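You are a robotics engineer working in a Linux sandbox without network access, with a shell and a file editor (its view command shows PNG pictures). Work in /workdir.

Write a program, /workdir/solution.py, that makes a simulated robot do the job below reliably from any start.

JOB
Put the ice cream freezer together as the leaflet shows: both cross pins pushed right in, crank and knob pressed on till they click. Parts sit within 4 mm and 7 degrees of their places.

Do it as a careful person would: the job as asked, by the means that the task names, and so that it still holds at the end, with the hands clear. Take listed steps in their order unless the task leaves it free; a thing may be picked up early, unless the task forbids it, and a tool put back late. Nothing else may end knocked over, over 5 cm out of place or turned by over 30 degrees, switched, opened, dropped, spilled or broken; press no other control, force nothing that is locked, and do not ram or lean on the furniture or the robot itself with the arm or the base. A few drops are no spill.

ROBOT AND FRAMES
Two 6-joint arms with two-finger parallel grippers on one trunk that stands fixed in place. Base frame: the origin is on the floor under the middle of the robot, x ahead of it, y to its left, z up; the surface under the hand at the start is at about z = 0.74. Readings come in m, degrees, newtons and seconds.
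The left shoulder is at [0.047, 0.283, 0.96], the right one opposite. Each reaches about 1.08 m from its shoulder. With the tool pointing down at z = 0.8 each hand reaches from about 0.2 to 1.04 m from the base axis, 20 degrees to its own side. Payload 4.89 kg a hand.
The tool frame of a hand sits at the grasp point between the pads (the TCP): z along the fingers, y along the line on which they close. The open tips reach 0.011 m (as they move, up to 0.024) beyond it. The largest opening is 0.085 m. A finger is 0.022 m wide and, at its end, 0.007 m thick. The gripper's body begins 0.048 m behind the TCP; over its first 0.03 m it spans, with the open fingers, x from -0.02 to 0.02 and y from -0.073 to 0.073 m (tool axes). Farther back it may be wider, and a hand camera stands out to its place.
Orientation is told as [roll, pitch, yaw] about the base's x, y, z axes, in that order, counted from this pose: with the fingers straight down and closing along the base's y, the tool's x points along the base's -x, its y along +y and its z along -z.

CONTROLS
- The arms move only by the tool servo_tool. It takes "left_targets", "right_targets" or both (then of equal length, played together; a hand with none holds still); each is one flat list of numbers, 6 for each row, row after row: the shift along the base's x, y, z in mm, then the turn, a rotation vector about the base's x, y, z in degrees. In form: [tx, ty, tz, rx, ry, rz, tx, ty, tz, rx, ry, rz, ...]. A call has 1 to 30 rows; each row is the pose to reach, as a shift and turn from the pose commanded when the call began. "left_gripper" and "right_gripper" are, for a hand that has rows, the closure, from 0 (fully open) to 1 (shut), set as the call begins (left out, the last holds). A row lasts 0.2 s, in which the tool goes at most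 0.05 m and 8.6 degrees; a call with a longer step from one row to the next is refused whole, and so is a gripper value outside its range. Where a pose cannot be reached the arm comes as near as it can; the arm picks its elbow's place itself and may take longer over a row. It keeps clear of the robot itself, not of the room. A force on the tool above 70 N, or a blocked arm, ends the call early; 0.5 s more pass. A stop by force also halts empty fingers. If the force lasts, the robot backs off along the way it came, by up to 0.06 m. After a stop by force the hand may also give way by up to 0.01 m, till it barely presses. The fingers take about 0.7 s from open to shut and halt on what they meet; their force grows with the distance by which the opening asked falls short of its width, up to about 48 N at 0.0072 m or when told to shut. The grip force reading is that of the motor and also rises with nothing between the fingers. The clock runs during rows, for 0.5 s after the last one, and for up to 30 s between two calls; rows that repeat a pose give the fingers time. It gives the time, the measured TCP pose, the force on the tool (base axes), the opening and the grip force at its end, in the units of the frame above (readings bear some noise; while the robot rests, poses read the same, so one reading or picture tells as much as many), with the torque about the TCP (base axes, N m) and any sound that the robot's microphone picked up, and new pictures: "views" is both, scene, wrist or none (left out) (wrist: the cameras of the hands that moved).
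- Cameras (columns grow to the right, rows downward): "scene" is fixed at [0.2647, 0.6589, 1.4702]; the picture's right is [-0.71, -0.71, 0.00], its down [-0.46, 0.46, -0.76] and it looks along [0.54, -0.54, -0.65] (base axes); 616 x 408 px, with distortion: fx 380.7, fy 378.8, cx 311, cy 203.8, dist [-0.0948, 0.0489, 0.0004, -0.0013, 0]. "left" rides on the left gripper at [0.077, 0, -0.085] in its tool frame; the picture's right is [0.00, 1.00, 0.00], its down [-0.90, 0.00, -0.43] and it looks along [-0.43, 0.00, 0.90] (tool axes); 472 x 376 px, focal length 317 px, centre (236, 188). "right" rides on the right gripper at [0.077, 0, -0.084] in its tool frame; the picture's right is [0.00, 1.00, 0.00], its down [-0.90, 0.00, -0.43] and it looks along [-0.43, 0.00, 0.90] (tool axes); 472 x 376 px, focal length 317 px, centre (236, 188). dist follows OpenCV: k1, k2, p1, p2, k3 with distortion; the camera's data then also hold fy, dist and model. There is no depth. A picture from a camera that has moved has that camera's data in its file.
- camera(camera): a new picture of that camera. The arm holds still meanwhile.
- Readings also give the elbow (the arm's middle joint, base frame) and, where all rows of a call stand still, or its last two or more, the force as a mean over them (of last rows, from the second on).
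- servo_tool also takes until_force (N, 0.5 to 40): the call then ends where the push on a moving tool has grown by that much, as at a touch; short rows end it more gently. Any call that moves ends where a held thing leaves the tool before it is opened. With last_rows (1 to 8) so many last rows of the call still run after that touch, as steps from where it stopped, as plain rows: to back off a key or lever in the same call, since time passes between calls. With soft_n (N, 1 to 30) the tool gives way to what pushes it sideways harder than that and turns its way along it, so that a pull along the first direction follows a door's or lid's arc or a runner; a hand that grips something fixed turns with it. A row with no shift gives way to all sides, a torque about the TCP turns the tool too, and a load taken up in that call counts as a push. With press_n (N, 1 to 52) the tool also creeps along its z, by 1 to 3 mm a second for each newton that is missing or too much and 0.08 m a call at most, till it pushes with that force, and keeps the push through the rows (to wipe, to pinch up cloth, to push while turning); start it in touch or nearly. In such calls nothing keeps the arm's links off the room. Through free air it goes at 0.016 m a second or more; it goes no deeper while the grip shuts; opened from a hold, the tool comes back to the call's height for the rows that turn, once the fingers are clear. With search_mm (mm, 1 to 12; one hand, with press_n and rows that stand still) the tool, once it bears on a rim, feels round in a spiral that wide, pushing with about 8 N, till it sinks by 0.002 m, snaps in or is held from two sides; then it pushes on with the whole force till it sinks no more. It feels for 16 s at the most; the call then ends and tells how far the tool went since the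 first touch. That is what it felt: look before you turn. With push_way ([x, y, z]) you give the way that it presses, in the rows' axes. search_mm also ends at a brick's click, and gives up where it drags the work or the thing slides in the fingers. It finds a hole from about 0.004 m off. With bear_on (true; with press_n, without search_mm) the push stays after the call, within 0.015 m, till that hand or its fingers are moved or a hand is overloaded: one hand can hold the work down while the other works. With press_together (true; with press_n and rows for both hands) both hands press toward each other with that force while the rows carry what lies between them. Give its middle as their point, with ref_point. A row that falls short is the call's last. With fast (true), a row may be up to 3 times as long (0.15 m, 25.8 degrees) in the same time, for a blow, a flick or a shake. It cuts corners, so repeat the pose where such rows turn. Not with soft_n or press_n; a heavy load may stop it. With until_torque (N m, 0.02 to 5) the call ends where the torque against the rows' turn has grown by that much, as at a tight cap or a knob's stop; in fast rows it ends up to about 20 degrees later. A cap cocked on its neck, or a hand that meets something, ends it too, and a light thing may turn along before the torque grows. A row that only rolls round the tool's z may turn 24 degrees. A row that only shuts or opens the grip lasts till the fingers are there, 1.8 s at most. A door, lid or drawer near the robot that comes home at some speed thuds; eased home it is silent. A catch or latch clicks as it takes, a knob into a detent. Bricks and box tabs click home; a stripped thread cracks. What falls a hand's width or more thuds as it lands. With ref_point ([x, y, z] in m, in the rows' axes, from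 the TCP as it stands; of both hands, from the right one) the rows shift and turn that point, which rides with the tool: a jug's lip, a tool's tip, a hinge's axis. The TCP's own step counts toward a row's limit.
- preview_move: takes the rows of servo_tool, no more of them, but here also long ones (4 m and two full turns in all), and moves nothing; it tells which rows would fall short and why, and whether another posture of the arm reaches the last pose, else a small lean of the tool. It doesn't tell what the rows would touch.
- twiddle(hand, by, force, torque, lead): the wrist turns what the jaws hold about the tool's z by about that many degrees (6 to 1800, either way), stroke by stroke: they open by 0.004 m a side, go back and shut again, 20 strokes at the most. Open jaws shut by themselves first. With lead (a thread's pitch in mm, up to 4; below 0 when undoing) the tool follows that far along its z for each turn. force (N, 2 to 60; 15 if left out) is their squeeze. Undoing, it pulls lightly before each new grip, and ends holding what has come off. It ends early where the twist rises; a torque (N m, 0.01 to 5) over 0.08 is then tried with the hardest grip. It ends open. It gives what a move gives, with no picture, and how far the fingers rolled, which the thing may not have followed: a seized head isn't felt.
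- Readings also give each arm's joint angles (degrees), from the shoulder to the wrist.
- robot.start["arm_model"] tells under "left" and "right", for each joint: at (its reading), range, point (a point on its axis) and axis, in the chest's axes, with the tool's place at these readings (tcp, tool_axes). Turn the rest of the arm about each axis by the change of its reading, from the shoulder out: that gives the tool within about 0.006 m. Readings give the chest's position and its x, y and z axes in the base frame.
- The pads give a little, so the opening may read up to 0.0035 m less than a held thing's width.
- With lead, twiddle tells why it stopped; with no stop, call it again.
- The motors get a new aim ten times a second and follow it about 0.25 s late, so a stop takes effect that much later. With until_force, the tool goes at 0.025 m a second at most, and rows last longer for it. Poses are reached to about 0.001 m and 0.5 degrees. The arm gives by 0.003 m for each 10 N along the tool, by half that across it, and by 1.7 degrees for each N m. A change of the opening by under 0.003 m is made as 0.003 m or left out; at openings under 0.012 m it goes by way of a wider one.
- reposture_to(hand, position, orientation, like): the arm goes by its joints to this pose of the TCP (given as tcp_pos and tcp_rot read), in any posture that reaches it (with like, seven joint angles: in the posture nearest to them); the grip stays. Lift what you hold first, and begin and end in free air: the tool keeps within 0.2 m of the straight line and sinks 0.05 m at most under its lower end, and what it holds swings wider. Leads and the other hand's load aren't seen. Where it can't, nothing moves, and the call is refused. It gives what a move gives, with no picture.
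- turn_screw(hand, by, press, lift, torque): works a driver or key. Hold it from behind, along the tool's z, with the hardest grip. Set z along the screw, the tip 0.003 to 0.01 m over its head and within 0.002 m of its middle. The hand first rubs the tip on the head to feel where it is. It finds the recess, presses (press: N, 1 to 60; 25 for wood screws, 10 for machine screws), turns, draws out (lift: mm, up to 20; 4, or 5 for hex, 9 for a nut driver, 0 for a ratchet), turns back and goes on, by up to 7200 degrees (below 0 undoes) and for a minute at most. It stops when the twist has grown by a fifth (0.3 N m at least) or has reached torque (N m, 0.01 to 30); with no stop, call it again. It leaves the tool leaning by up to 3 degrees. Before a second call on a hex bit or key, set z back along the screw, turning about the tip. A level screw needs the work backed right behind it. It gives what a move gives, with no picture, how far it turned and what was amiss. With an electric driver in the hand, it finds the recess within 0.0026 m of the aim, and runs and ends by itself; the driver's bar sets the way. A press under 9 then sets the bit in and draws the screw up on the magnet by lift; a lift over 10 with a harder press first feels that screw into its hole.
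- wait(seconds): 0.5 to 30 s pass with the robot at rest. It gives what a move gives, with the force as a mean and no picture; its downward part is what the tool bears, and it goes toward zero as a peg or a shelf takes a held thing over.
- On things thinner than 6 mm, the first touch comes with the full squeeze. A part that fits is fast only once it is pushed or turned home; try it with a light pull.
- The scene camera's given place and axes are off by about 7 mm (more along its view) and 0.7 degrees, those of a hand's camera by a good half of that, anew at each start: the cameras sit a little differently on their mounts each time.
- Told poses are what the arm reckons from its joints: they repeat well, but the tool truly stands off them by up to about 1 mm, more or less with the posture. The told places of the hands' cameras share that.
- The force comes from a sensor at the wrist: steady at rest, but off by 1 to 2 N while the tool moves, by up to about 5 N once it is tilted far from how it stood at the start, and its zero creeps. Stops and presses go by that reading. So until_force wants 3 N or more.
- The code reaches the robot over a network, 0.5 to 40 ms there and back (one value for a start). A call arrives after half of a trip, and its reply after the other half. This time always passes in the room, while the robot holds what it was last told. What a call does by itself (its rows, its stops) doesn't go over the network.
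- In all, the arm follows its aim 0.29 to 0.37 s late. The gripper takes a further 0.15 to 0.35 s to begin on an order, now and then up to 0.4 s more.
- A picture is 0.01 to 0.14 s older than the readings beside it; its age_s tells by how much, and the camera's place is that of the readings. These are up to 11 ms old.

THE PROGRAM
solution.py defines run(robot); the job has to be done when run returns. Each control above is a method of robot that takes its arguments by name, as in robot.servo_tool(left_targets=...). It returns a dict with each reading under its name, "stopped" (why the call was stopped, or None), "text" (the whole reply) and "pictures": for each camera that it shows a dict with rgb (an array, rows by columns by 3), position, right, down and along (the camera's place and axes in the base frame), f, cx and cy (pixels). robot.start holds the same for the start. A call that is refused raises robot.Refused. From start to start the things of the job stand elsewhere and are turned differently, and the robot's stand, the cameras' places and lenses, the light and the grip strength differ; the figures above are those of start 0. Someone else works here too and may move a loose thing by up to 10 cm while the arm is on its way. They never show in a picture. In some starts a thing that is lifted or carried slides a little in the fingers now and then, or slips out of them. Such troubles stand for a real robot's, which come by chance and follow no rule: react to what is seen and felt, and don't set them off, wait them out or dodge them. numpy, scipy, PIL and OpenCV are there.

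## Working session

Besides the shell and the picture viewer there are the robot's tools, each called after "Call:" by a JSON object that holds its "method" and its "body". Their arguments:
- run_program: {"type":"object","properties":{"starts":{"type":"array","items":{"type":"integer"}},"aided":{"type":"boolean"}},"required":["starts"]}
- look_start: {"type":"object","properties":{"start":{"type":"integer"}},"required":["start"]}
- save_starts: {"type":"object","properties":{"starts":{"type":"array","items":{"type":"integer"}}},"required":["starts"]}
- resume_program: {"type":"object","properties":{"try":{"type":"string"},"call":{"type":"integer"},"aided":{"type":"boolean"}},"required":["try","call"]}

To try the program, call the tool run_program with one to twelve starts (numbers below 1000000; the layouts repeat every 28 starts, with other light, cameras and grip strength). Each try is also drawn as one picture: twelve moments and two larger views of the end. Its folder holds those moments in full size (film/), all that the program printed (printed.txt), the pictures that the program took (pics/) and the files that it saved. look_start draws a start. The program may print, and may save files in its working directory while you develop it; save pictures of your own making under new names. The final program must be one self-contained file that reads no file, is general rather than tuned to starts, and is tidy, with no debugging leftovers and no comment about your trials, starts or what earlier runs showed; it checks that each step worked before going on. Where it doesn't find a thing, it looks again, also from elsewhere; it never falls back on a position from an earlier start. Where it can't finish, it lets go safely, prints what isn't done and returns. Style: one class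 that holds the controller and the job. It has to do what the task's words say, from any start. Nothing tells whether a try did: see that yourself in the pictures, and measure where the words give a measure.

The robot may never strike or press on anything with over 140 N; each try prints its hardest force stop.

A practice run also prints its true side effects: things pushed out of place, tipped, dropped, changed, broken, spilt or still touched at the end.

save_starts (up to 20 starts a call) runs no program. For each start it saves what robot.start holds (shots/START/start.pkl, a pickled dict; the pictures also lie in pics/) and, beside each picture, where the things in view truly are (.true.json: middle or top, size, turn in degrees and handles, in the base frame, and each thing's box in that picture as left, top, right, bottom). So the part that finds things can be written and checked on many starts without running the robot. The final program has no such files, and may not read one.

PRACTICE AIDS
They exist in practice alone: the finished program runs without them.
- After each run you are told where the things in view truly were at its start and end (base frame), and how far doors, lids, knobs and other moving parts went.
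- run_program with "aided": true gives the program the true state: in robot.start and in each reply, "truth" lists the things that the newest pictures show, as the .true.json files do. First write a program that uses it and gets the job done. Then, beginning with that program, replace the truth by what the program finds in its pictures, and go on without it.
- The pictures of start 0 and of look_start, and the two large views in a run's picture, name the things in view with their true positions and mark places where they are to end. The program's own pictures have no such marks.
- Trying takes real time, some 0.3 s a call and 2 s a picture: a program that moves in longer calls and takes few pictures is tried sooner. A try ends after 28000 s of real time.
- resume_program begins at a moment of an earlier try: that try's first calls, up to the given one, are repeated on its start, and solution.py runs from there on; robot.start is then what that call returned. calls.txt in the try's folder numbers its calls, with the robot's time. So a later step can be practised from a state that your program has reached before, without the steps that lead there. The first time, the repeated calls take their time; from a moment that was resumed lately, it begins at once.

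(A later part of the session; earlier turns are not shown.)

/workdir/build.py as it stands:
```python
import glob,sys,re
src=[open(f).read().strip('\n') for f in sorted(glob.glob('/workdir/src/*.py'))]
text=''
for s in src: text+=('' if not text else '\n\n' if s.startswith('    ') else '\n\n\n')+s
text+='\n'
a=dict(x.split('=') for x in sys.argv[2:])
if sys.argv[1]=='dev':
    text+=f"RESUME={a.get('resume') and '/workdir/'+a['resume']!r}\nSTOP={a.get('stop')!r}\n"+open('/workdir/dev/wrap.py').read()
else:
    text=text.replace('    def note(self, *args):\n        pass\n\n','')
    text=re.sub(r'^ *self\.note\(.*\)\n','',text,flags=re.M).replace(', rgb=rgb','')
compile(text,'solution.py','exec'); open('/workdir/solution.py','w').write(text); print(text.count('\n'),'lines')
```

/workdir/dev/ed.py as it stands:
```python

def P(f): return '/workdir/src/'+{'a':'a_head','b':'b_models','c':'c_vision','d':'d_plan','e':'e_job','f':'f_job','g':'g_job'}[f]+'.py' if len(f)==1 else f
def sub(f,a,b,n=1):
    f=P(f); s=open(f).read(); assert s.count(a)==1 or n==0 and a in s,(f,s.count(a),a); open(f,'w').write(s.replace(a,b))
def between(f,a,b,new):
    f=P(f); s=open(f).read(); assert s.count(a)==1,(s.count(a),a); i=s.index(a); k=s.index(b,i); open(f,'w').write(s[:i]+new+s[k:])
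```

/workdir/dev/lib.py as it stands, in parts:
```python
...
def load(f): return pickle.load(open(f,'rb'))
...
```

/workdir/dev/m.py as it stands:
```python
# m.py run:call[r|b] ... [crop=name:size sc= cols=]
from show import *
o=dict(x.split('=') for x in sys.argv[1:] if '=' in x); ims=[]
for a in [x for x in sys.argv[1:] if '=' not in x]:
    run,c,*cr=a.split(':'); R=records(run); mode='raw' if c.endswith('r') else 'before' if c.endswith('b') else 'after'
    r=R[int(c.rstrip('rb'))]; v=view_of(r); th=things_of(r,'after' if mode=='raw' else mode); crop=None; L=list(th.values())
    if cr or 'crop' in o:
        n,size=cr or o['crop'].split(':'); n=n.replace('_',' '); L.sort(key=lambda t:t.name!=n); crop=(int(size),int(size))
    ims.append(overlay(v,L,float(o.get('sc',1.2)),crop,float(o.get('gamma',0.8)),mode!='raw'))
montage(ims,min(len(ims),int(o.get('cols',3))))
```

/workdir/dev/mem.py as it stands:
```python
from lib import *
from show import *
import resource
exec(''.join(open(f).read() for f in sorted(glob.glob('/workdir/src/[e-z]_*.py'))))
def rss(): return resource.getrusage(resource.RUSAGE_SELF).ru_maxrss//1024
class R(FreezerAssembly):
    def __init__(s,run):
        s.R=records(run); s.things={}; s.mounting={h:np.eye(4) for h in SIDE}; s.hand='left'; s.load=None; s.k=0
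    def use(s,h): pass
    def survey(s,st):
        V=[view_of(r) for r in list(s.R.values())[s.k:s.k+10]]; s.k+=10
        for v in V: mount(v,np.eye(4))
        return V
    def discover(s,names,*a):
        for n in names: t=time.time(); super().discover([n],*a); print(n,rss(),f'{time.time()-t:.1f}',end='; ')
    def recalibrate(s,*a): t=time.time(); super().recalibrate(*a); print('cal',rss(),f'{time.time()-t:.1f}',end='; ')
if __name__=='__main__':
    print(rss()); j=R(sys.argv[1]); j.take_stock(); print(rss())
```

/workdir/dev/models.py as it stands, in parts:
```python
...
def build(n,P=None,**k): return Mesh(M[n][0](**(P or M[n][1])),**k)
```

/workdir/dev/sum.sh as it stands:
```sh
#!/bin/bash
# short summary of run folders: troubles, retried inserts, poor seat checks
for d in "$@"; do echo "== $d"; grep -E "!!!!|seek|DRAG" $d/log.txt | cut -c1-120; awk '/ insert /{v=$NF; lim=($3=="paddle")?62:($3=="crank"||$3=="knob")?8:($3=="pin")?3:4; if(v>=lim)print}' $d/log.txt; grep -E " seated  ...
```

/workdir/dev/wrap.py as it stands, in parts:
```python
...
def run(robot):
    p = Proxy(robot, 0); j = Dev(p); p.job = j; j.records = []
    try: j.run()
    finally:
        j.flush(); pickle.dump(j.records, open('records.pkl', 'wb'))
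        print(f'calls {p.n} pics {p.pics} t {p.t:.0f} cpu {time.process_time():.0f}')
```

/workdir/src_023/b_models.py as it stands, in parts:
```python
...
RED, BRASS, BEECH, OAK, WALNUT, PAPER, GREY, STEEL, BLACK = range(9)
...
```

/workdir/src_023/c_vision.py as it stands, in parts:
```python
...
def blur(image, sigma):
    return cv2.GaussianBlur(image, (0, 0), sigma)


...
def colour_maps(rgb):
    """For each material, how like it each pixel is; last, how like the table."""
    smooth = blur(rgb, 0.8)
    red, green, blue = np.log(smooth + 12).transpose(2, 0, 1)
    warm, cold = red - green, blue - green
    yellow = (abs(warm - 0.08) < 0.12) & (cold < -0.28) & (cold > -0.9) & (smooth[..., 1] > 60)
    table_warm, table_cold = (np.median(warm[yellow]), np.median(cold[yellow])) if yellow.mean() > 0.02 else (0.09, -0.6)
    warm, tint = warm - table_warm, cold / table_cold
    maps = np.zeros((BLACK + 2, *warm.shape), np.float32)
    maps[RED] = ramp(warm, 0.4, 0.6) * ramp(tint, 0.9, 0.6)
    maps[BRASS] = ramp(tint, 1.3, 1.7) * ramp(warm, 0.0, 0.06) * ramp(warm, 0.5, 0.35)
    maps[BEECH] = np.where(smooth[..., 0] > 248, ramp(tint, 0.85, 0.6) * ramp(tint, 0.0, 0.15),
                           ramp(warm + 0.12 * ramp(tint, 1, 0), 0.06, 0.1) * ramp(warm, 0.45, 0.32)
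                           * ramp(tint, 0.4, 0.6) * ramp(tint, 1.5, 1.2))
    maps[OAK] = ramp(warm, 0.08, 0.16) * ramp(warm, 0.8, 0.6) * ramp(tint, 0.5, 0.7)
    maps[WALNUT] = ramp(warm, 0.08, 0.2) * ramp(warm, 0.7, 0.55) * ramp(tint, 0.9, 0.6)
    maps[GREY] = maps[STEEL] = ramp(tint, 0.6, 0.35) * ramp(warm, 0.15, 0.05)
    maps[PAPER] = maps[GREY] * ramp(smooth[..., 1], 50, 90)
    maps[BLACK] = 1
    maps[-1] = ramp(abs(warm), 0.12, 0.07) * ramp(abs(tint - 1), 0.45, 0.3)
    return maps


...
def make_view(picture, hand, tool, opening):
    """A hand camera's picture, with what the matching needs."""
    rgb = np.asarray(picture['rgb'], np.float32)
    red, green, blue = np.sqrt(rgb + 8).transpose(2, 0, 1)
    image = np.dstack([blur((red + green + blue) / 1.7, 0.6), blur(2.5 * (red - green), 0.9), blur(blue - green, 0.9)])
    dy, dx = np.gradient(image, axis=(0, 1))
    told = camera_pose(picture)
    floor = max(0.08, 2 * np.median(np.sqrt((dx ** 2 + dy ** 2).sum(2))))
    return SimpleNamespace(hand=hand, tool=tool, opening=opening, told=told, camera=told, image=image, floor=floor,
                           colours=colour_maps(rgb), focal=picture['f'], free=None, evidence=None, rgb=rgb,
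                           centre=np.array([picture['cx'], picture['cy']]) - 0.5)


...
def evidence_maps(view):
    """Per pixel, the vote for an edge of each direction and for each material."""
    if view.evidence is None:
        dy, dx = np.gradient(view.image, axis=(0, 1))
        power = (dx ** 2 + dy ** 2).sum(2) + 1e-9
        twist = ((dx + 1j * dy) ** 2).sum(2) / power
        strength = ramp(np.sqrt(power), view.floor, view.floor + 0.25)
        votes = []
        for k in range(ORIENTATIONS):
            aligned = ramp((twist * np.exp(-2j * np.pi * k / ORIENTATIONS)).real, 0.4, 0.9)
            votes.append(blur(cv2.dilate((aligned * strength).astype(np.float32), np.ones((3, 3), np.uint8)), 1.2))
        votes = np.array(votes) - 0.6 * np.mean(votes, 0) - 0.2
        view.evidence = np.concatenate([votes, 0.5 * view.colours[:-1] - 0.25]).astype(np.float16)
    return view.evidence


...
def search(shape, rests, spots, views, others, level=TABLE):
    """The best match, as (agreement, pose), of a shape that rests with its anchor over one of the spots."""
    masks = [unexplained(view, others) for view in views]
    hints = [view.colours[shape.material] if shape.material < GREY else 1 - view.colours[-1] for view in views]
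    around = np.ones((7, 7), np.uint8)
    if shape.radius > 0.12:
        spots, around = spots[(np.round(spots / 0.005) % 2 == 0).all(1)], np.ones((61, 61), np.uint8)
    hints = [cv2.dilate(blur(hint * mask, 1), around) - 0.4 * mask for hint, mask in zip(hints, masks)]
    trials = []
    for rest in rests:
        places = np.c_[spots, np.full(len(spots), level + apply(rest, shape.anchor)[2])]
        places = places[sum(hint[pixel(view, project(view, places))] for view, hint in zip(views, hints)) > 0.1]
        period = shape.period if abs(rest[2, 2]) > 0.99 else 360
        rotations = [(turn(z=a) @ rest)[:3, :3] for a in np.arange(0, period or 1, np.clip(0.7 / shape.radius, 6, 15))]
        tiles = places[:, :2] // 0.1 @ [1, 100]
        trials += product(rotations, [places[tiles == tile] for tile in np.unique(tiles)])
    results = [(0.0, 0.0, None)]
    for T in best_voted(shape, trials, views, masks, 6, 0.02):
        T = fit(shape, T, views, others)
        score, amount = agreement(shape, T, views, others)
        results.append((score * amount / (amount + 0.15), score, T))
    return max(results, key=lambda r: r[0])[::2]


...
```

```bash
cd /workdir/dev; cat > e1.py <<'EOF'
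from ed import *
sub('c',"maps = np.zeros((BLACK + 2, *warm.shape), np.float32)","maps = np.zeros((BLACK + 2, *warm.shape), np.float16)")
sub('c',"view.evidence = np.concatenate([votes, 0.5 * view.colours[:-1] - 0.25]).astype(np.float16)","view.evidence = (100 * np.concatenate([votes, 0.5 * view.colours[:-1] - 0.25])).round().astype(np.int8)")
sub('c',"hints = [cv2.dilate(blur(hint * mask, 1), around) - 0.4 * mask for hint, mask in zip(hints, masks)]","hints = [cv2.dilate(blur(np.float32(hint * mask), 1), around) - np.float32(0.4 * mask) for hint, mask in zip(hints, masks)]")
sub('c',"    rgb = np.asarray(picture['rgb'], np.float32)\n","    rgb = np.asarray(picture['rgb'], np.float32)\n")
sub('c',"evidence=None, rgb=rgb,","evidence=None, rgb=picture['rgb'],")
sub('/workdir/build.py',""".replace(', rgb=rgb','')""",""".replace(", rgb=picture['rgb']",'')""")
sub('/workdir/dev/wrap.py',"cpu {time.process_time():.0f}')","cpu {time.process_time():.0f} MB {__import__(\"resource\").getrusage(0).ru_maxrss//1024}')")
EOF
python e1.py; OMP_NUM_THREADS=1 python mem.py 024_start33; cd ..; python build.py dev; rm -rf runs/024_start3[14-9] runs/024_start4*
```

```text
84
cal 244 0.1; tub 244 12.0; leaflet 244 23.3; can 244 1.6; lid 244 0.9; frame 244 1.6; holder 244 0.8; dasher 244 6.6; cal 244 1.8; crank 244 1.4; pin 1 244 0.5; pin 2 244 0.4; knob 244 0.5; cal 244 1.7; 244
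1835 lines
```

Call:
{"method": "run_program", "body": {"starts": [31,34,35,36,37,38,39,40], "aided": true}}

```text
start 31: the program ran to its end; ended at 627 s after 329 calls; force stops 0; side effects: freezer pin0 on the floor; picture: runs/025_start31/film.png
truly, at the start (base frame, m): ice cream freezer tub middle [0.931, 0.033, 0.828], turned -4.0 degrees; cream can middle [0.701, 0.295, 0.798], turned 78.0 degrees; freezer dasher middle [0.727, 0.098, 0.831], turned 29.0 degrees; beech paddle middle [0.857, 0.324, 0.804], turned -79.0 degrees; beech paddle middle [0.912, 0.334, 0.804], turned -79.0 degrees; can lid middle [0.941, 0.197, 0.756], turned -74.0 degrees; crank frame middle [0.937, -0.379, 0.752], turned 69.0 degrees; cross pin middle [0.679, -0.091, 0.748], turned -163.0 degrees; cross pin middle [0.785, -0.255, 0.748], turned -93.0 degrees; freezer crank middle [0.925, -0.201, 0.752], turned 140.0 degrees; crank knob middle [0.718, -0.346, 0.753], turned -76.0 degrees
truly, at the end (base frame, m): ice cream freezer tub middle [0.758, 0.067, 0.828], turned -99.0 degrees; cream can middle [0.758, 0.067, 0.812], turned 22.0 degrees; freezer dasher middle [0.757, 0.067, 0.849], turned 80.0 degrees; can lid middle [0.757, 0.067, 0.88], turned -115.0 degrees; crank frame middle [0.758, 0.067, 0.91], turned 81.0 degrees; cross pin middle [0.447, -0.147, 0.008], turned 9.0 degrees; cross pin middle [0.785, -0.255, 0.748], turned -93.0 degrees; freezer crank middle [0.925, -0.201, 0.752], turned 140.0 degrees; crank knob middle [0.718, -0.346, 0.753], turned -76.0 degrees
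Trying again: something has been moved
Trying again: the pin 1 is not in its seat
Stopped (the pin 1 is nowhere in sight). Not done: pin 1, pin 2, crank, knob.
calls 329 pics 123 t 627 cpu 97 MB 302

start 34: the program ran to its end; ended at 620 s after 340 calls; force stops 0; side effects: none; picture: runs/025_start34/film.png
truly, at the start (base frame, m): ice cream freezer tub middle [0.84, 0.048, 0.828], turned 16.0 degrees; cream can middle [0.767, 0.233, 0.798], turned 11.0 degrees; freezer dasher middle [0.999, 0.305, 0.831], turned -149.0 degrees; beech paddle middle [0.842, 0.343, 0.804], turned -99.0 degrees; beech paddle middle [0.898, 0.334, 0.804], turned -99.0 degrees; can lid middle [0.712, 0.35, 0.756], turned -74.0 degrees; crank frame middle [0.818, -0.396, 0.752], turned -84.0 degrees; cross pin middle [0.689, -0.133, 0.748], turned -138.0 degrees; cross pin middle [0.752, -0.286, 0.748], turned 4.0 degrees; freezer crank middle [0.804, -0.176, 0.752], turned 122.0 degrees; crank knob middle [0.698, -0.365, 0.753], turned -103.0 degrees
truly, at the end (base frame, m): ice cream freezer tub middle [0.732, 0.051, 0.828], turned -90.0 degrees; cream can middle [0.732, 0.051, 0.812], turned -43.0 degrees; can lid middle [0.731, 0.051, 0.878], turned -104.0 degrees; crank frame middle [0.731, 0.05, 0.91], turned 90.0 degrees; cross pin middle [0.72, -0.037, 0.906], turned -90.0 degrees; cross pin middle [0.719, 0.139, 0.906], turned -90.0 degrees; freezer crank middle [0.731, 0.019, 0.939], turned -89.0 degrees; crank knob middle [0.732, -0.015, 0.954], turned -144.0 degrees
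Trying again: the tub slipped out
The freezer is put together.
calls 340 pics 123 t 620 cpu 94 MB 246

start 35: the program ran to its end; ended at 857 s after 427 calls; force stops 0; side effects: none; picture: runs/025_start35/film.png
truly, at the start (base frame, m): ice cream freezer tub middle [0.842, -0.111, 0.828], turned 77.0 degrees; cream can middle [0.632, -0.029, 0.798], turned 153.0 degrees; freezer dasher middle [0.874, 0.086, 0.831], turned -98.0 degrees; beech paddle middle [0.88, 0.241, 0.804], turned -95.0 degrees; beech paddle middle [0.936, 0.235, 0.804], turned -95.0 degrees; can lid middle [0.693, 0.193, 0.756], turned -133.0 degrees; crank frame middle [0.689, -0.563, 0.752], turned -71.0 degrees; cross pin middle [0.693, -0.177, 0.748], turned 168.0 degrees; cross pin middle [0.714, -0.293, 0.748], turned 31.0 degrees; freezer crank middle [0.723, -0.4, 0.752], turned 2.0 degrees; crank knob middle [0.634, -0.416, 0.753], turned 40.0 degrees; leaflet middle [0.979, -0.466, 0.873], turned -95.0 degrees
truly, at the end (base frame, m): ice cream freezer tub middle [0.729, -0.056, 0.828], turned -98.0 degrees; cream can middle [0.73, -0.055, 0.812], turned 127.0 degrees; can lid middle [0.729, -0.055, 0.878], turned -159.0 degrees; crank frame middle [0.729, -0.056, 0.91], turned 82.0 degrees; cross pin middle [0.73, 0.033, 0.906], turned -98.0 degrees; cross pin middle [0.704, -0.141, 0.906], turned -99.0 degrees; freezer crank middle [0.724, -0.087, 0.939], turned -99.0 degrees; crank knob middle [0.719, -0.12, 0.954], turned -54.0 degrees
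Trying again: something has been moved
The freezer is put together.
calls 427 pics 152 t 857 cpu 126 MB 296

start 36: the program ran to its end; ended at 654 s after 361 calls; force stops 0; side effects: none; picture: runs/025_start36/film.png
truly, at the start (base frame, m): ice cream freezer tub middle [0.86, 0.05, 0.828], turned -82.0 degrees; cream can middle [0.732, 0.282, 0.798], turned -5.0 degrees; freezer dasher middle [0.873, 0.301, 0.831], turned -8.0 degrees; beech paddle middle [0.955, 0.401, 0.804], turned -102.0 degrees; beech paddle middle [1.01, 0.39, 0.804], turned -102.0 degrees; can lid middle [0.779, 0.524, 0.756], turned -112.0 degrees; crank frame middle [0.73, -0.228, 0.752], turned -178.0 degrees; cross pin middle [0.664, 0.022, 0.748], turned 25.0 degrees; cross pin middle [0.717, -0.155, 0.748], turned -31.0 degrees; freezer crank middle [0.857, -0.13, 0.752], turned 2.0 degrees; crank knob middle [0.833, -0.344, 0.753], turned -20.0 degrees
truly, at the end (base frame, m): ice cream freezer tub middle [0.72, 0.04, 0.828], turned -90.0 degrees; cream can middle [0.721, 0.04, 0.812], turned -58.0 degrees; can lid middle [0.721, 0.039, 0.878], turned -164.0 degrees; crank frame middle [0.721, 0.039, 0.91], turned -90.0 degrees; cross pin middle [0.707, -0.048, 0.906], turned -90.0 degrees; cross pin middle [0.708, 0.127, 0.906], turned -90.0 degrees; freezer crank middle [0.721, 0.008, 0.939], turned -91.0 degrees; crank knob middle [0.72, -0.026, 0.954], turned -62.0 degrees
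Trying again: the fingers missed the pin 2
The freezer is put together.
calls 361 pics 129 t 654 cpu 93 MB 244

start 37: the program ran to its end; ended at 644 s after 342 calls; force stops 0; side effects: none; picture: runs/025_start37/film.png
truly, at the start (base frame, m): ice cream freezer tub middle [0.829, -0.004, 0.828], turned 178.0 degrees; cream can middle [0.767, 0.271, 0.798], turned 5.0 degrees; freezer dasher middle [0.868, 0.159, 0.831], turned 154.0 degrees; beech paddle middle [0.869, 0.298, 0.804], turned -118.0 degrees; beech paddle middle [0.919, 0.272, 0.804], turned -118.0 degrees; can lid middle [0.766, 0.466, 0.756], turned -152.0 degrees; crank frame middle [0.925, -0.211, 0.752], turned -83.0 degrees; cross pin middle [0.655, -0.047, 0.748], turned 12.0 degrees; cross pin middle [0.677, -0.115, 0.748], turned 108.0 degrees; freezer crank middle [0.806, -0.209, 0.756], turned -105.0 degrees; crank knob middle [0.693, -0.227, 0.753], turned 120.0 degrees
truly, at the end (base frame, m): ice cream freezer tub middle [0.723, 0.0, 0.828], turned -89.0 degrees; cream can middle [0.724, -0.001, 0.812], turned -45.0 degrees; can lid middle [0.723, -0.001, 0.878], turned 151.0 degrees; crank frame middle [0.723, -0.001, 0.91], turned 91.0 degrees; cross pin middle [0.711, 0.087, 0.906], turned 89.0 degrees; cross pin middle [0.712, -0.088, 0.906], turned -90.0 degrees; freezer crank middle [0.723, -0.033, 0.939], turned -90.0 degrees; crank knob middle [0.723, -0.067, 0.954], turned -163.0 degrees
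Trying again: the dasher slipped out
Trying again: the pin 1 slipped out
The freezer is put together.
calls 342 pics 121 t 644 cpu 90 MB 243

start 38: the program ran to its end; ended at 395 s after 212 calls; force stops 0; side effects: none; picture: runs/025_start38/film.png
truly, at the start (base frame, m): ice cream freezer tub middle [0.775, 0.104, 0.828], turned 40.0 degrees; cream can middle [1.003, 0.141, 0.798], turned -92.0 degrees; freezer dasher middle [0.976, 0.338, 0.831], turned -156.0 degrees; beech paddle middle [0.824, 0.463, 0.804], turned -95.0 degrees; beech paddle middle [0.88, 0.458, 0.804], turned -95.0 degrees; can lid middle [0.703, 0.503, 0.756], turned 94.0 degrees; crank frame middle [0.922, -0.172, 0.752], turned -92.0 degrees; cross pin middle [0.763, -0.087, 0.748], turned 87.0 degrees; cross pin middle [0.667, -0.098, 0.748], turned -82.0 degrees; freezer crank middle [0.855, -0.124, 0.752], turned -89.0 degrees; crank knob middle [0.723, -0.292, 0.753], turned 67.0 degrees; paddle holder middle [0.852, 0.46, 0.758], turned -95.0 degrees
truly, at the end (base frame, m): ice cream freezer tub middle [0.732, 0.11, 0.828], turned -90.0 degrees; cream can middle [0.731, 0.111, 0.812], turned -143.0 degrees; freezer dasher middle [0.731, 0.111, 0.849], turned -89.0 degrees; can lid middle [0.731, 0.112, 0.88], turned 61.0 degrees; crank frame middle [0.731, 0.11, 0.91], turned 90.0 degrees; cross pin middle [0.763, -0.087, 0.748], turned 87.0 degrees; cross pin middle [0.667, -0.098, 0.748], turned -82.0 degrees; freezer crank middle [0.855, -0.124, 0.752], turned -89.0 degrees; crank knob middle [0.723, -0.292, 0.753], turned 67.0 degrees
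Trying again: the frame does not go in
Stopped (there is no place to put the frame down). Not done: frame, pin 1, pin 2, crank, knob.
calls 212 pics 78 t 395 cpu 77 MB 243

start 39: the program ran to its end; ended at 921 s after 521 calls; force stops 0; side effects: none; picture: runs/025_start39/film.png
truly, at the start (base frame, m): ice cream freezer tub middle [0.922, 0.174, 0.828], turned 162.0 degrees; cream can middle [0.712, 0.167, 0.798], turned 145.0 degrees; freezer dasher middle [0.998, 0.368, 0.831], turned 119.0 degrees; beech paddle middle [0.764, 0.38, 0.804], turned -77.0 degrees; beech paddle middle [0.818, 0.392, 0.804], turned -77.0 degrees; can lid middle [0.806, 0.513, 0.756], turned 160.0 degrees; crank frame middle [0.791, -0.37, 0.752], turned 158.0 degrees; cross pin middle [0.733, 0.034, 0.748], turned 84.0 degrees; cross pin middle [0.731, -0.048, 0.748], turned -93.0 degrees; freezer crank middle [0.785, -0.129, 0.752], turned 156.0 degrees; crank knob middle [0.697, -0.228, 0.762], turned -62.0 degrees; paddle holder middle [0.791, 0.386, 0.758], turned -77.0 degrees
truly, at the end (base frame, m): ice cream freezer tub middle [0.751, 0.109, 0.828], turned -90.0 degrees; cream can middle [0.751, 0.11, 0.812], turned 146.0 degrees; can lid middle [0.751, 0.111, 0.88], turned 104.0 degrees; crank frame middle [0.751, 0.11, 0.91], turned -90.0 degrees; cross pin middle [0.739, 0.197, 0.906], turned -90.0 degrees; cross pin middle [0.738, 0.021, 0.906], turned -90.0 degrees; freezer crank middle [0.751, 0.078, 0.939], turned -91.0 degrees; crank knob middle [0.75, 0.044, 0.954], turned -41.0 degrees
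Trying again: the frame does not go in
Trying again: the frame does not go in
The freezer is put together.
calls 521 pics 188 t 921 cpu 110 MB 243

start 40: the program ran to its end; ended at 786 s after 407 calls; force stops 0; side effects: none; picture: runs/025_start40/film.png
truly, at the start (base frame, m): ice cream freezer tub middle [0.961, 0.065, 0.828], turned 105.0 degrees; cream can middle [0.697, 0.036, 0.798], turned 81.0 degrees; freezer dasher middle [0.775, -0.075, 0.831], turned -51.0 degrees; beech paddle middle [0.901, 0.329, 0.804], turned -75.0 degrees; beech paddle middle [0.955, 0.344, 0.804], turned -75.0 degrees; can lid middle [0.766, 0.19, 0.756], turned -81.0 degrees; crank frame middle [0.802, -0.357, 0.752], turned -7.0 degrees; cross pin middle [0.787, 0.003, 0.748], turned 95.0 degrees; cross pin middle [0.744, -0.279, 0.748], turned 91.0 degrees; freezer crank middle [0.847, -0.225, 0.752], turned -33.0 degrees; crank knob middle [0.655, -0.359, 0.753], turned 27.0 degrees
truly, at the end (base frame, m): ice cream freezer tub middle [0.723, -0.039, 0.828], turned -90.0 degrees; cream can middle [0.723, -0.039, 0.812], turned 76.0 degrees; can lid middle [0.723, -0.039, 0.878], turned -97.0 degrees; crank frame middle [0.722, -0.04, 0.91], turned 90.0 degrees; cross pin middle [0.711, -0.127, 0.906], turned -91.0 degrees; cross pin middle [0.71, 0.048, 0.906], turned -90.0 degrees; freezer crank middle [0.723, -0.071, 0.939], turned -89.0 degrees; crank knob middle [0.723, -0.105, 0.954], turned -58.0 degrees
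The freezer is put together.
calls 407 pics 144 t 786 cpu 102 MB 245
```

```bash
cd /workdir; dev/sum.sh runs/025_start3[145]; sed -n '/===== install pin 1/,/not in its seat/p' runs/025_start31/log.txt | cut -c1-150
```

```text
== runs/025_start31
241 !!!! RuntimeError('something has been moved')
276 !!!! RuntimeError('the pin 1 is not in its seat')
281 seek pin 1 0.00 None
304 seek pin 1 0.00 None
327 seek pin 1 0.00 None
187 insert frame 17.13
192 insert frame 16.27
197 insert frame 16.16
202 insert frame 40.64
207 insert frame 17.41
239 insert pin 1 23.36
272 seated pin 1 0.13 0.60 -0.35 | err [-55.0 403.3 158.7] y-93 t0 z740
276 seated pin 1 0.28 1.14 -1.35 | err [-56.6 403.7 157.8] y-93 t0 z740
== runs/025_start34
38 !!!! RuntimeError('the tub slipped out')
42 seek tub 0.80 <829 49 739 lean0 yaw-179>
190 insert frame 9.51
195 insert frame 11.21
200 insert frame 16.15
205 insert frame 13.08
210 insert frame 17.64
== runs/025_start35
35 seek pin 1 0.25 <685 -155 748 lean90 yaw92>
35 seek can 0.59 <652 -98 740 lean0 yaw-179>
39 seek pin 1 0.78 <695 -169 748 lean90 yaw168>
252 seek tub 0.19 <708 -122 740 lean1 yaw-96>
252 !!!! RuntimeError('something has been moved')
264 seek tub 0.25 <841 -80 740 lean0 yaw-145>
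287 seek tub 0.66 <728 -56 739 lean0 yaw-100>
250 insert pin 1 21.56
216 ===== install pin 1 call 216 cpu 86.67
216 plan pin 1 0 2.92 left <673 -70 769 lean10 yaw-73> <718 149 928 lean10 yaw-1>
   [217] r21 g0.00 p 419.4 -599.0 1120.0 r 0 0 0 F 0 1 0 w84.8  
   [218] l16 g0.00 p 657.4 -69.7 1120.4 r 0 10 -73 F -1 0 0 w85.2  
   [219] l5 u12 g0.00 p 676.1 -79.8 928.0 r 0 10 -73 F 0 -0 0 w85.2  
220 track pin 1 0.87 1.00 [-1.3 1.1 1.4 0.1 0.1 0.1] | err [-3.9 2.6 0.3] y-163 t0 z740
   [221] l1 g0.59 p 675.6 -79.3 928.1 r -0 10 -73 F 1 0 -0 w34.3  
   [222] l3 u12 g0.59 p 675.1 -78.7 829.2 r -0 10 -73 F -0 -0 1 w34.3  
223 track pin 1 0.97 1.00 [0.2 -0.7 -0.0 -0.0 -0.0 0.8] | err [-3.5 2.0 0.3] y-163 t0 z740
223 track pin 1 0.96 2.00 [-0.0 0.1 0.0 0.0 0.0 -0.1] | err [-3.6 2.1 0.3] y-163 t0 z740
   [224] l6 u5 p 672.2 -70.4 770.0 r -0 10 -72 F 1 -0 -0 w34.3  
   [225] l4 g1.00 p 672.1 -70.4 770.1 r -0 10 -72 F 1 -0 -0 w16.8  
225 closed 16.80 16.60
226 gripped 0.78 [0.5 -0.6 -0.0 0.1 -0.0 0.9]
   [227] l5  p 672.0 -70.2 800.5 r -0 10 -72 F 0 0 -0 w16.8  
228 load pin 1 0.70 0.79 [0.0 -0.0 -0.6 0.0 2.2 -0.7] | err [-4.1 1.3 -0.9] y-162 t0 z770
   [229] l18  p 666.1 150.1 928.3 r -0 8 -1 F 0 -0 -1 w16.8  
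230 load pin 1 0.83 0.93 [0.7 -0.3 -1.1 0.3 -2.0 0.7] | err [0.9 -0.4 -3.0] y-91 t3 z898
230 track tub 0.80 0.30 [-1.2 1.4 0.0 0.2 0.3 0.0] | err [-1.1 -0.7 -0.0] y-91 t0 z740
   [231] l3 u3 p 673.3 150.9 930.0 r -0 10 -2 F -0 -1 -0 w16.8  
232 load pin 1 0.86 | err [0.8 1.1 -1.5] y-91 t0 z900
232 track tub 0.74 0.29 [0.1 0.6 0.1 -0.2 0.0 0.1] | err [-0.9 0.4 -0.0] y-91 t0 z740
   [233] l2 u3 p 673.9 151.7 929.6 r -0 10 -2 F -0 -1 -1 w16.8  
   [234] l10 u3 s1 p 679.7 151.8 930.2 r -0 10 -2 F -0 -0 -0 w16.8 TOUCH 
   [235] l9 u3 s1 p 683.2 151.9 930.7 r -0 10 -2 F 0 0 -1 w16.8 TOUCH 
   [236] l8 u3 s1 p 683.7 151.5 930.3 r -0 10 -2 F 0 -0 -0 w16.8 TOUCH 
   [237] l8 u3 s1 p 686.6 151.6 929.8 r -0 10 -2 F -1 -0 0 w16.8 TOUCH 
   [238] l8 u3 s1 p 692.3 151.8 929.6 r -0 10 -2 F -0 0 -2 w16.8 TOUCH 
239 load pin 1 0.94 | err [1.1 0.7 -2.4] y-91 t0 z899
239 insert pin 1 23.36
   [240] l3  p 673.4 151.8 929.9 r -0 10 -2 F -0 -0 -1 w16.8  
241 load pin 1 0.92 | err [0.9 0.7 -1.9] y-91 t0 z900
241 track tub 0.33 0.28 [2.3 1.4 -0.0 -0.3 -0.8 1.1] | err [-6.9 -3.6 -0.0] y-98 t0 z740
241 track tub 0.33 0.28 [2.3 1.4 -0.0 -0.3 -0.8 1.1] | err [-6.9 -3.6 -0.0] y-98 t0 z740
241 track tub 0.61 0.28 [7.1 4.8 -0.0 0.1 -0.4 5.3] | err [-0.7 0.8 -0.1] y-98 t0 z740
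241 !!!! RuntimeError('something has been moved')
   [242] l7  p 707.0 325.1 949.3 r -0 10 -1 F -0 -0 -1 w16.8  
   [243] l5 u12 p 707.3 324.8 801.4 r -0 10 -1 F 0 -0 -0 w16.3  
244 load pin 1 0.81 1.00 [0.1 0.1 -0.1 -0.3 -0.1 -0.9] | err [1.0 0.4 -2.1] y-91 t1 z771
   [245] l3 u4 p 707.1 324.6 769.9 r -0 10 -0 F -0 -0 0 w16.3 TOUCH 
245 set [-0.3 -0.6 -1.8 -0.0 0.2 0.0]
   [246] l4 g0.59 p 707.1 324.6 769.9 r -0 10 -0 F -0 -0 -0 w34.3  
   [247] l6  p 717.7 324.7 828.7 r -0 10 -0 F -1 -0 -0 w34.3  
248 track pin 1 0.91 1.00 [-1.4 -0.3 -0.0 -0.0 -0.0 -0.4] | err [-0.4 -0.2 0.3] y-90 t0 z740
248 plan pin 1 0 1.60 left <704 325 767 lean0 yaw-0> <711 152 925 lean0 yaw5>
   [249] l6 g0.00 p 703.9 324.9 927.5 r 0 0 -0 F 0 0 -0 w85.2  
250 track pin 1 0.90 1.00 [-0.5 0.2 0.0 0.0 0.0 0.1] | err [-0.9 -0.0 0.3] y-90 t0 z740
   [251] l1 g0.59 p 703.2 325.7 927.5 r -0 -0 -0 F 0 -0 0 w34.8  
   [252] l3 u12 g0.59 p 703.7 325.0 827.6 r -0 -0 -0 F -0 0 0 w34.8  
253 track pin 1 0.98 1.00 [0.5 -0.3 -0.1 0.0 -0.0 0.1] | err [-0.3 -0.3 0.2] y-90 t0 z740
253 track pin 1 0.97 2.00 [-0.1 0.0 0.0 -0.0 0.0 0.1] | err [-0.4 -0.3 0.3] y-90 t0 z740
   [254] l5 u5 p 703.7 324.9 767.4 r 0 0 0 F -1 -1 0 w34.8  
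   [255] l4 g1.00 p 703.7 324.9 767.4 r 0 0 0 F -1 -1 0 w16.3  
255 closed 16.30 16.60
256 gripped 0.79 [-0.1 -0.1 -0.1 0.0 0.1 -0.1]
   [257] l5  p 703.3 324.6 797.0 r 0 0 0 F -0 0 -1 w16.3  
258 load pin 1 0.98 | err [-0.7 0.1 -0.3] y-90 t0 z770
   [259] l11  p 661.4 148.6 944.5 r 0 -0 5 F 0 -0 -1 w16.3  
   [260] l1 u12 p 661.5 148.9 925.2 r 0 -0 5 F 0 -0 0 w16.3  
261 load pin 1 0.88 | err [-0.6 -1.5 -0.1] y-85 t1 z898
261 track tub 0.60 0.33 [-1.6 -0.4 0.2 0.1 0.4 1.3] | err [-1.2 0.1 0.2] y-98 t0 z740
   [262] l3 u3 p 667.7 146.4 926.4 r 0 0 6 F -1 0 -0 w16.3  
263 load pin 1 0.86 | err [-0.5 -1.9 0.0] y-84 t0 z899
263 track tub 0.64 0.34 [-0.1 -1.0 -0.1 -0.2 0.1 2.6] | err [-0.9 -0.3 -0.0] y-98 t0 z740
   [264] l2 u3 p 664.7 141.7 926.2 r 0 0 9 F 0 0 -0 w16.3  
   [265] l10 u3 s1 p 695.8 146.7 925.4 r 0 0 9 F 0 -0 -0 w16.3 TOUCH 
   [266] l4 u3 s1 p 702.5 148.5 925.0 r 0 0 9 F 0 1 -1 w16.3 TOUCH 
   [267] l3 u3 s1 p 704.1 149.1 924.8 r 0 0 9 F 1 1 -0 w16.3 TOUCH 
   [268] l2 u3 s1 p 705.1 149.2 924.6 r 0 0 9 F 0 1 -0 w16.3 TOUCH 
269 load pin 1 0.90 | err [-0.8 -2.7 -0.4] y-81 t1 z897
269 insert pin 1 0.41
   [270] l4 g0.71 p 704.2 149.0 924.7 r 0 0 9 F 0 0 -0 w24.4  {'heard': 'thud, thud'}
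   [271] l6  p 704.4 148.9 984.8 r 0 0 9 F -0 -0 0 w24.4  
272 seated pin 1 0.13 0.60 -0.35 | err [-55.0 403.3 158.7] y-93 t0 z740
   [273] l6 g0.00 p 671.6 151.0 1116.5 r 0 -0 0 F 0 -1 0 w85.2  
   [275] l12 g0.00 p 714.5 207.6 1115.9 r 0 0 -75 F 0 0 -1 w84.8  
276 track tub 0.58 1.66 [1.9 1.9 -1.0 0.0 0.0 2.3] | err [-0.9 0.5 -1.0] y-99 t0 z740
276 seated pin 1 0.28 1.14 -1.35 | err [-56.6 403.7 157.8] y-93 t0 z740
276 !!!! RuntimeError('the pin 1 is not in its seat')
```

```bash
cd /workdir; sed -n '/===== install lid/,/does not go in/p' runs/025_start38/log.txt | cut -c1-140 | tail -n +14 | head -75
```

```text
   [139] l5  p 703.1 502.6 811.1 r 0 0 12 F 0 -0 -1 w28.0  
140 load lid 0.81 | err [0.9 0.3 -1.4] y103 t0 z770
   [141] l22  p 732.0 112.0 1011.7 r 0 0 -30 F 0 1 -1 w28.0  
142 load lid 0.76 | err [1.1 -0.4 -0.6] y61 t0 z970
142 track tub 0.84 0.73 [-0.0 0.8 0.4 0.1 -0.0 0.2] | err [0.4 0.2 -0.2] y-89 t0 z740
142 track dasher 0.80 0.32 [-0.5 -0.3 0.0 -0.0 -0.0 -0.7] | err [0.3 0.7 0.3] y-90 t0 z758
   [143] l4 u4 p 731.6 112.4 989.9 r 0 0 -30 F 0 -1 -0 w28.0  
144 load lid 0.78 | err [0.4 0.2 -1.4] y61 t0 z949
144 track tub 0.84 0.74 [-0.1 -0.1 0.1 0.0 0.0 0.0] | err [0.3 0.1 -0.1] y-89 t0 z740
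144 track dasher 0.75 0.23 [-0.2 -0.2 0.0 -0.0 0.0 -0.0] | err [-0.0 0.4 0.4] y-90 t0 z758
   [145] l2 u4 p 731.6 112.5 990.0 r 0 0 -30 F 0 -0 -0 w28.0  
   [146] l19 u4 s1 p 731.7 111.4 905.6 r 0 0 -30 F 1 -1 -1 w28.0 TOUCH 
   [147] l2 u10 s1 p 731.7 111.3 905.6 r 0 0 -30 F -1 -0 4 w28.0  
148 load lid 0.83 | err [0.9 -0.0 -0.8] y61 t1 z864
148 insert lid 1.44
   [149] l4 g0.56 p 731.8 111.2 903.7 r 0 0 -30 F -0 -0 1 w38.1  
   [150] l6  p 731.9 111.3 963.2 r 0 0 -30 F -0 -0 -1 w38.1  
151 seated lid 0.92 0.79 1.23 | err [0.8 -0.1 -0.8] y61 t1 z864
151 ===== install frame call 151 cpu 70.41
151 plan frame 0 1.69 right <921 -170 766 lean11 yaw-63> <733 110 926 lean10 yaw121>
   [152] l18 g0.00 p 419.6 599.7 1119.3 r -0 0 -0 F 0 -0 -1 w85.1  
   [153] r14 g0.00 p 850.7 -172.0 1119.8 r 1 -11 -63 F 0 -0 -2 w85.1  
   [154] r5 u12 g0.00 p 915.2 -159.8 924.8 r 1 -11 -63 F -1 0 -0 w85.1  
155 track frame 0.84 0.89 [-1.2 0.4 1.9 0.6 0.8 0.5] | err [-0.4 0.4 -0.1] y-92 t0 z740
   [156] r1 g0.18 p 915.3 -160.0 924.9 r 0 -10 -62 F -0 -0 -0 w70.3  
   [157] r3 u12 g0.18 p 915.6 -160.6 827.5 r 0 -10 -62 F -0 0 -1 w70.3  
158 track frame 0.94 0.96 [0.4 -0.9 -0.2 0.1 0.0 0.0] | err [0.1 -0.5 -0.4] y-92 t0 z740
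158 track frame 0.90 1.86 [-0.1 0.2 0.1 0.1 -0.1 0.0] | err [-0.0 -0.3 -0.3] y-92 t0 z740
   [159] r5 u5 p 920.8 -170.2 768.0 r 0 -10 -62 F -1 1 -1 w70.3  
   [160] r4 g1.00 p 920.6 -170.2 768.2 r 0 -10 -62 F -1 0 -1 w46.5  
160 closed 46.50 47.80
161 gripped 0.93 [0.0 -0.4 0.2 -0.2 0.3 -0.2]
   [162] r5  p 920.6 -170.7 798.3 r 0 -10 -62 F 0 0 -3 w46.5  
163 load frame 0.93 | err [-0.5 -1.2 0.0] y-92 t0 z770
   [164] r30  p 757.7 66.9 998.6 r 0 -10 94 F -0 0 -2 w46.5  
   [165] r5  p 732.1 109.1 998.6 r 0 -10 121 F -1 -1 -3 w46.5  
166 load frame 0.91 | err [-1.4 0.5 0.4] y91 t0 z970
166 track tub 0.76 0.30 [0.2 -0.7 0.0 -0.0 -0.4 0.1] | err [-0.5 -0.6 -0.1] y-89 t0 z740
166 track dasher 0.60 0.05 [-0.2 0.2 -0.0 -0.0 -0.0 -0.3] | err [0.1 -0.3 0.3] y-90 t0 z758
   [167] r4 u4 p 732.2 109.1 976.3 r 0 -10 121 F 0 -0 -2 w46.5  
168 load frame 0.88 | err [-1.3 0.3 0.3] y91 t0 z948
168 track tub 0.79 0.30 [0.2 -0.1 -0.2 -0.0 -0.1 0.1] | err [-0.5 -0.7 -0.4] y-89 t0 z740
168 track dasher 0.88 0.02 [-0.1 0.0 -0.0 -0.0 -0.0 -0.1] | err [0.2 -0.4 0.1] y-90 t0 z758
   [169] r2 u4 p 732.1 109.1 976.2 r 0 -10 121 F 0 -0 -2 w46.5  
   [170] r12 u4 s1 p 732.9 109.0 941.7 r -0 -10 121 F -0 -0 -2 w46.5 TOUCH 
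171 load frame 0.86 | err [-1.5 0.6 0.3] y91 t1 z912
171 insert frame 16.21
   [172] r5  p 732.9 109.0 975.6 r -0 -10 121 F 0 0 -3 w46.5  
173 load frame 0.83 0.91 [-0.6 0.1 0.5 -0.6 -0.1 -0.0] | err [-1.3 -0.2 0.7] y91 t1 z946
173 track tub 0.78 0.30 [-0.3 -0.0 -0.0 -0.0 0.0 -0.1] | err [-0.6 -0.6 -0.4] y-89 t0 z740
173 track dasher 0.86 0.02 [-0.4 -0.2 -0.0 0.0 -0.0 0.1] | err [-0.0 -0.4 0.1] y-90 t0 z758
   [174] r2 u4 p 731.5 108.9 975.5 r 0 -10 121 F -0 0 -2 w46.5  
   [175] r12 u4 s1 p 731.8 110.0 943.6 r 0 -10 121 F -0 -1 -1 w46.5 TOUCH 
176 load frame 0.85 | err [-0.5 -0.0 0.3] y91 t1 z914
176 insert frame 18.95
   [177] r5  p 731.7 109.7 975.6 r 0 -10 121 F -1 -0 -3 w46.5  
178 load frame 0.86 | err [-0.8 -0.7 1.1] y91 t1 z946
178 track tub 0.78 0.29 [0.1 -0.2 -0.0 0.1 -0.0 0.1] | err [-0.6 -0.9 -0.4] y-89 t0 z740
178 track dasher 0.76 0.02 [-0.2 -0.1 -0.0 0.0 -0.0 0.0] | err [0.0 -0.6 0.1] y-90 t0 z758
   [179] r2 u4 p 730.8 110.7 976.3 r 0 -10 121 F -0 -1 -3 w46.5  
   [180] r12 u4 s1 p 732.2 111.0 943.3 r 0 -10 121 F 0 -1 -3 w46.5 TOUCH 
181 load frame 0.31 0.92 [-0.5 0.1 0.2 -0.2 -2.8 0.1] | err [-0.9 -0.6 -1.0] y91 t3 z910
181 insert frame 22.85
   [182] r5  p 732.1 110.8 975.1 r 0 -10 121 F -1 -1 -2 w46.5  
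183 load frame 0.94 | err [-1.2 -0.3 -1.2] y91 t3 z942
183 track tub 0.77 0.29 [-0.2 0.3 -0.2 -0.1 0.0 -0.3] | err [-0.8 0.6 -0.6] y-90 t0 z740
183 track dasher 0.91 0.02 [-0.3 -0.1 -0.0 0.0 -0.0 -0.1] | err [-0.1 -0.2 -0.1] y-90 t0 z758
   [184] r2 u4 p 731.4 109.2 975.5 r 1 -7 120 F -0 -0 -2 w46.5  
   [185] r12 u4 s1 p 732.3 110.2 941.1 r 1 -7 120 F 0 -0 -3 w46.5 TOUCH 
186 load frame 0.90 | err [-0.7 -0.0 0.6] y91 t1 z912
186 insert frame 16.96
   [187] r5  p 732.1 109.7 975.9 r 1 -7 120 F -1 -1 -2 w46.5  
188 load frame 0.93 | err [-0.7 -0.3 0.1] y91 t1 z946
188 track tub 0.76 0.34 [-0.2 -0.1 0.1 0.0 -0.0 0.2] | err [-1.0 0.5 -0.5] y-90 t0 z740
188 track dasher 0.81 0.02 [0.0 0.1 0.0 -0.0 0.0 -0.0] | err [-0.3 0.7 0.0] y-90 t0 z758
```

```bash
cd /workdir/dev; python m.py 025_start38:171r 025_start38:176r 025_start34:190r 025_start31:192r 025_start31:239 025_start31:263 sc=1.3 cols=2; python - <<'EOF'
import json
for t in json.load(open('/workdir/shots/0/pics/000_scene.true.json'))['things']: print(t['name'],t.get('size'),t.get('yaw'))
EOF
```

```text
ice cream freezer tub [0.208, 0.175, 0.176] 56.0
cream can [0.078, 0.078, 0.116] -132.0
freezer dasher [0.068, 0.068, 0.182] -166.0
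beech paddle [0.014, 0.006, 0.1] -80.0
beech paddle [0.014, 0.006, 0.1] -80.0
can lid [0.085, 0.085, 0.032] 10.0
crank frame [0.198, 0.046, 0.024] -99.0
cross pin [0.017, 0.058, 0.017] -168.0
cross pin [0.017, 0.058, 0.017] 111.0
freezer crank [0.09, 0.026, 0.033] 97.0
crank knob [0.028, 0.028, 0.045] 3.0
```

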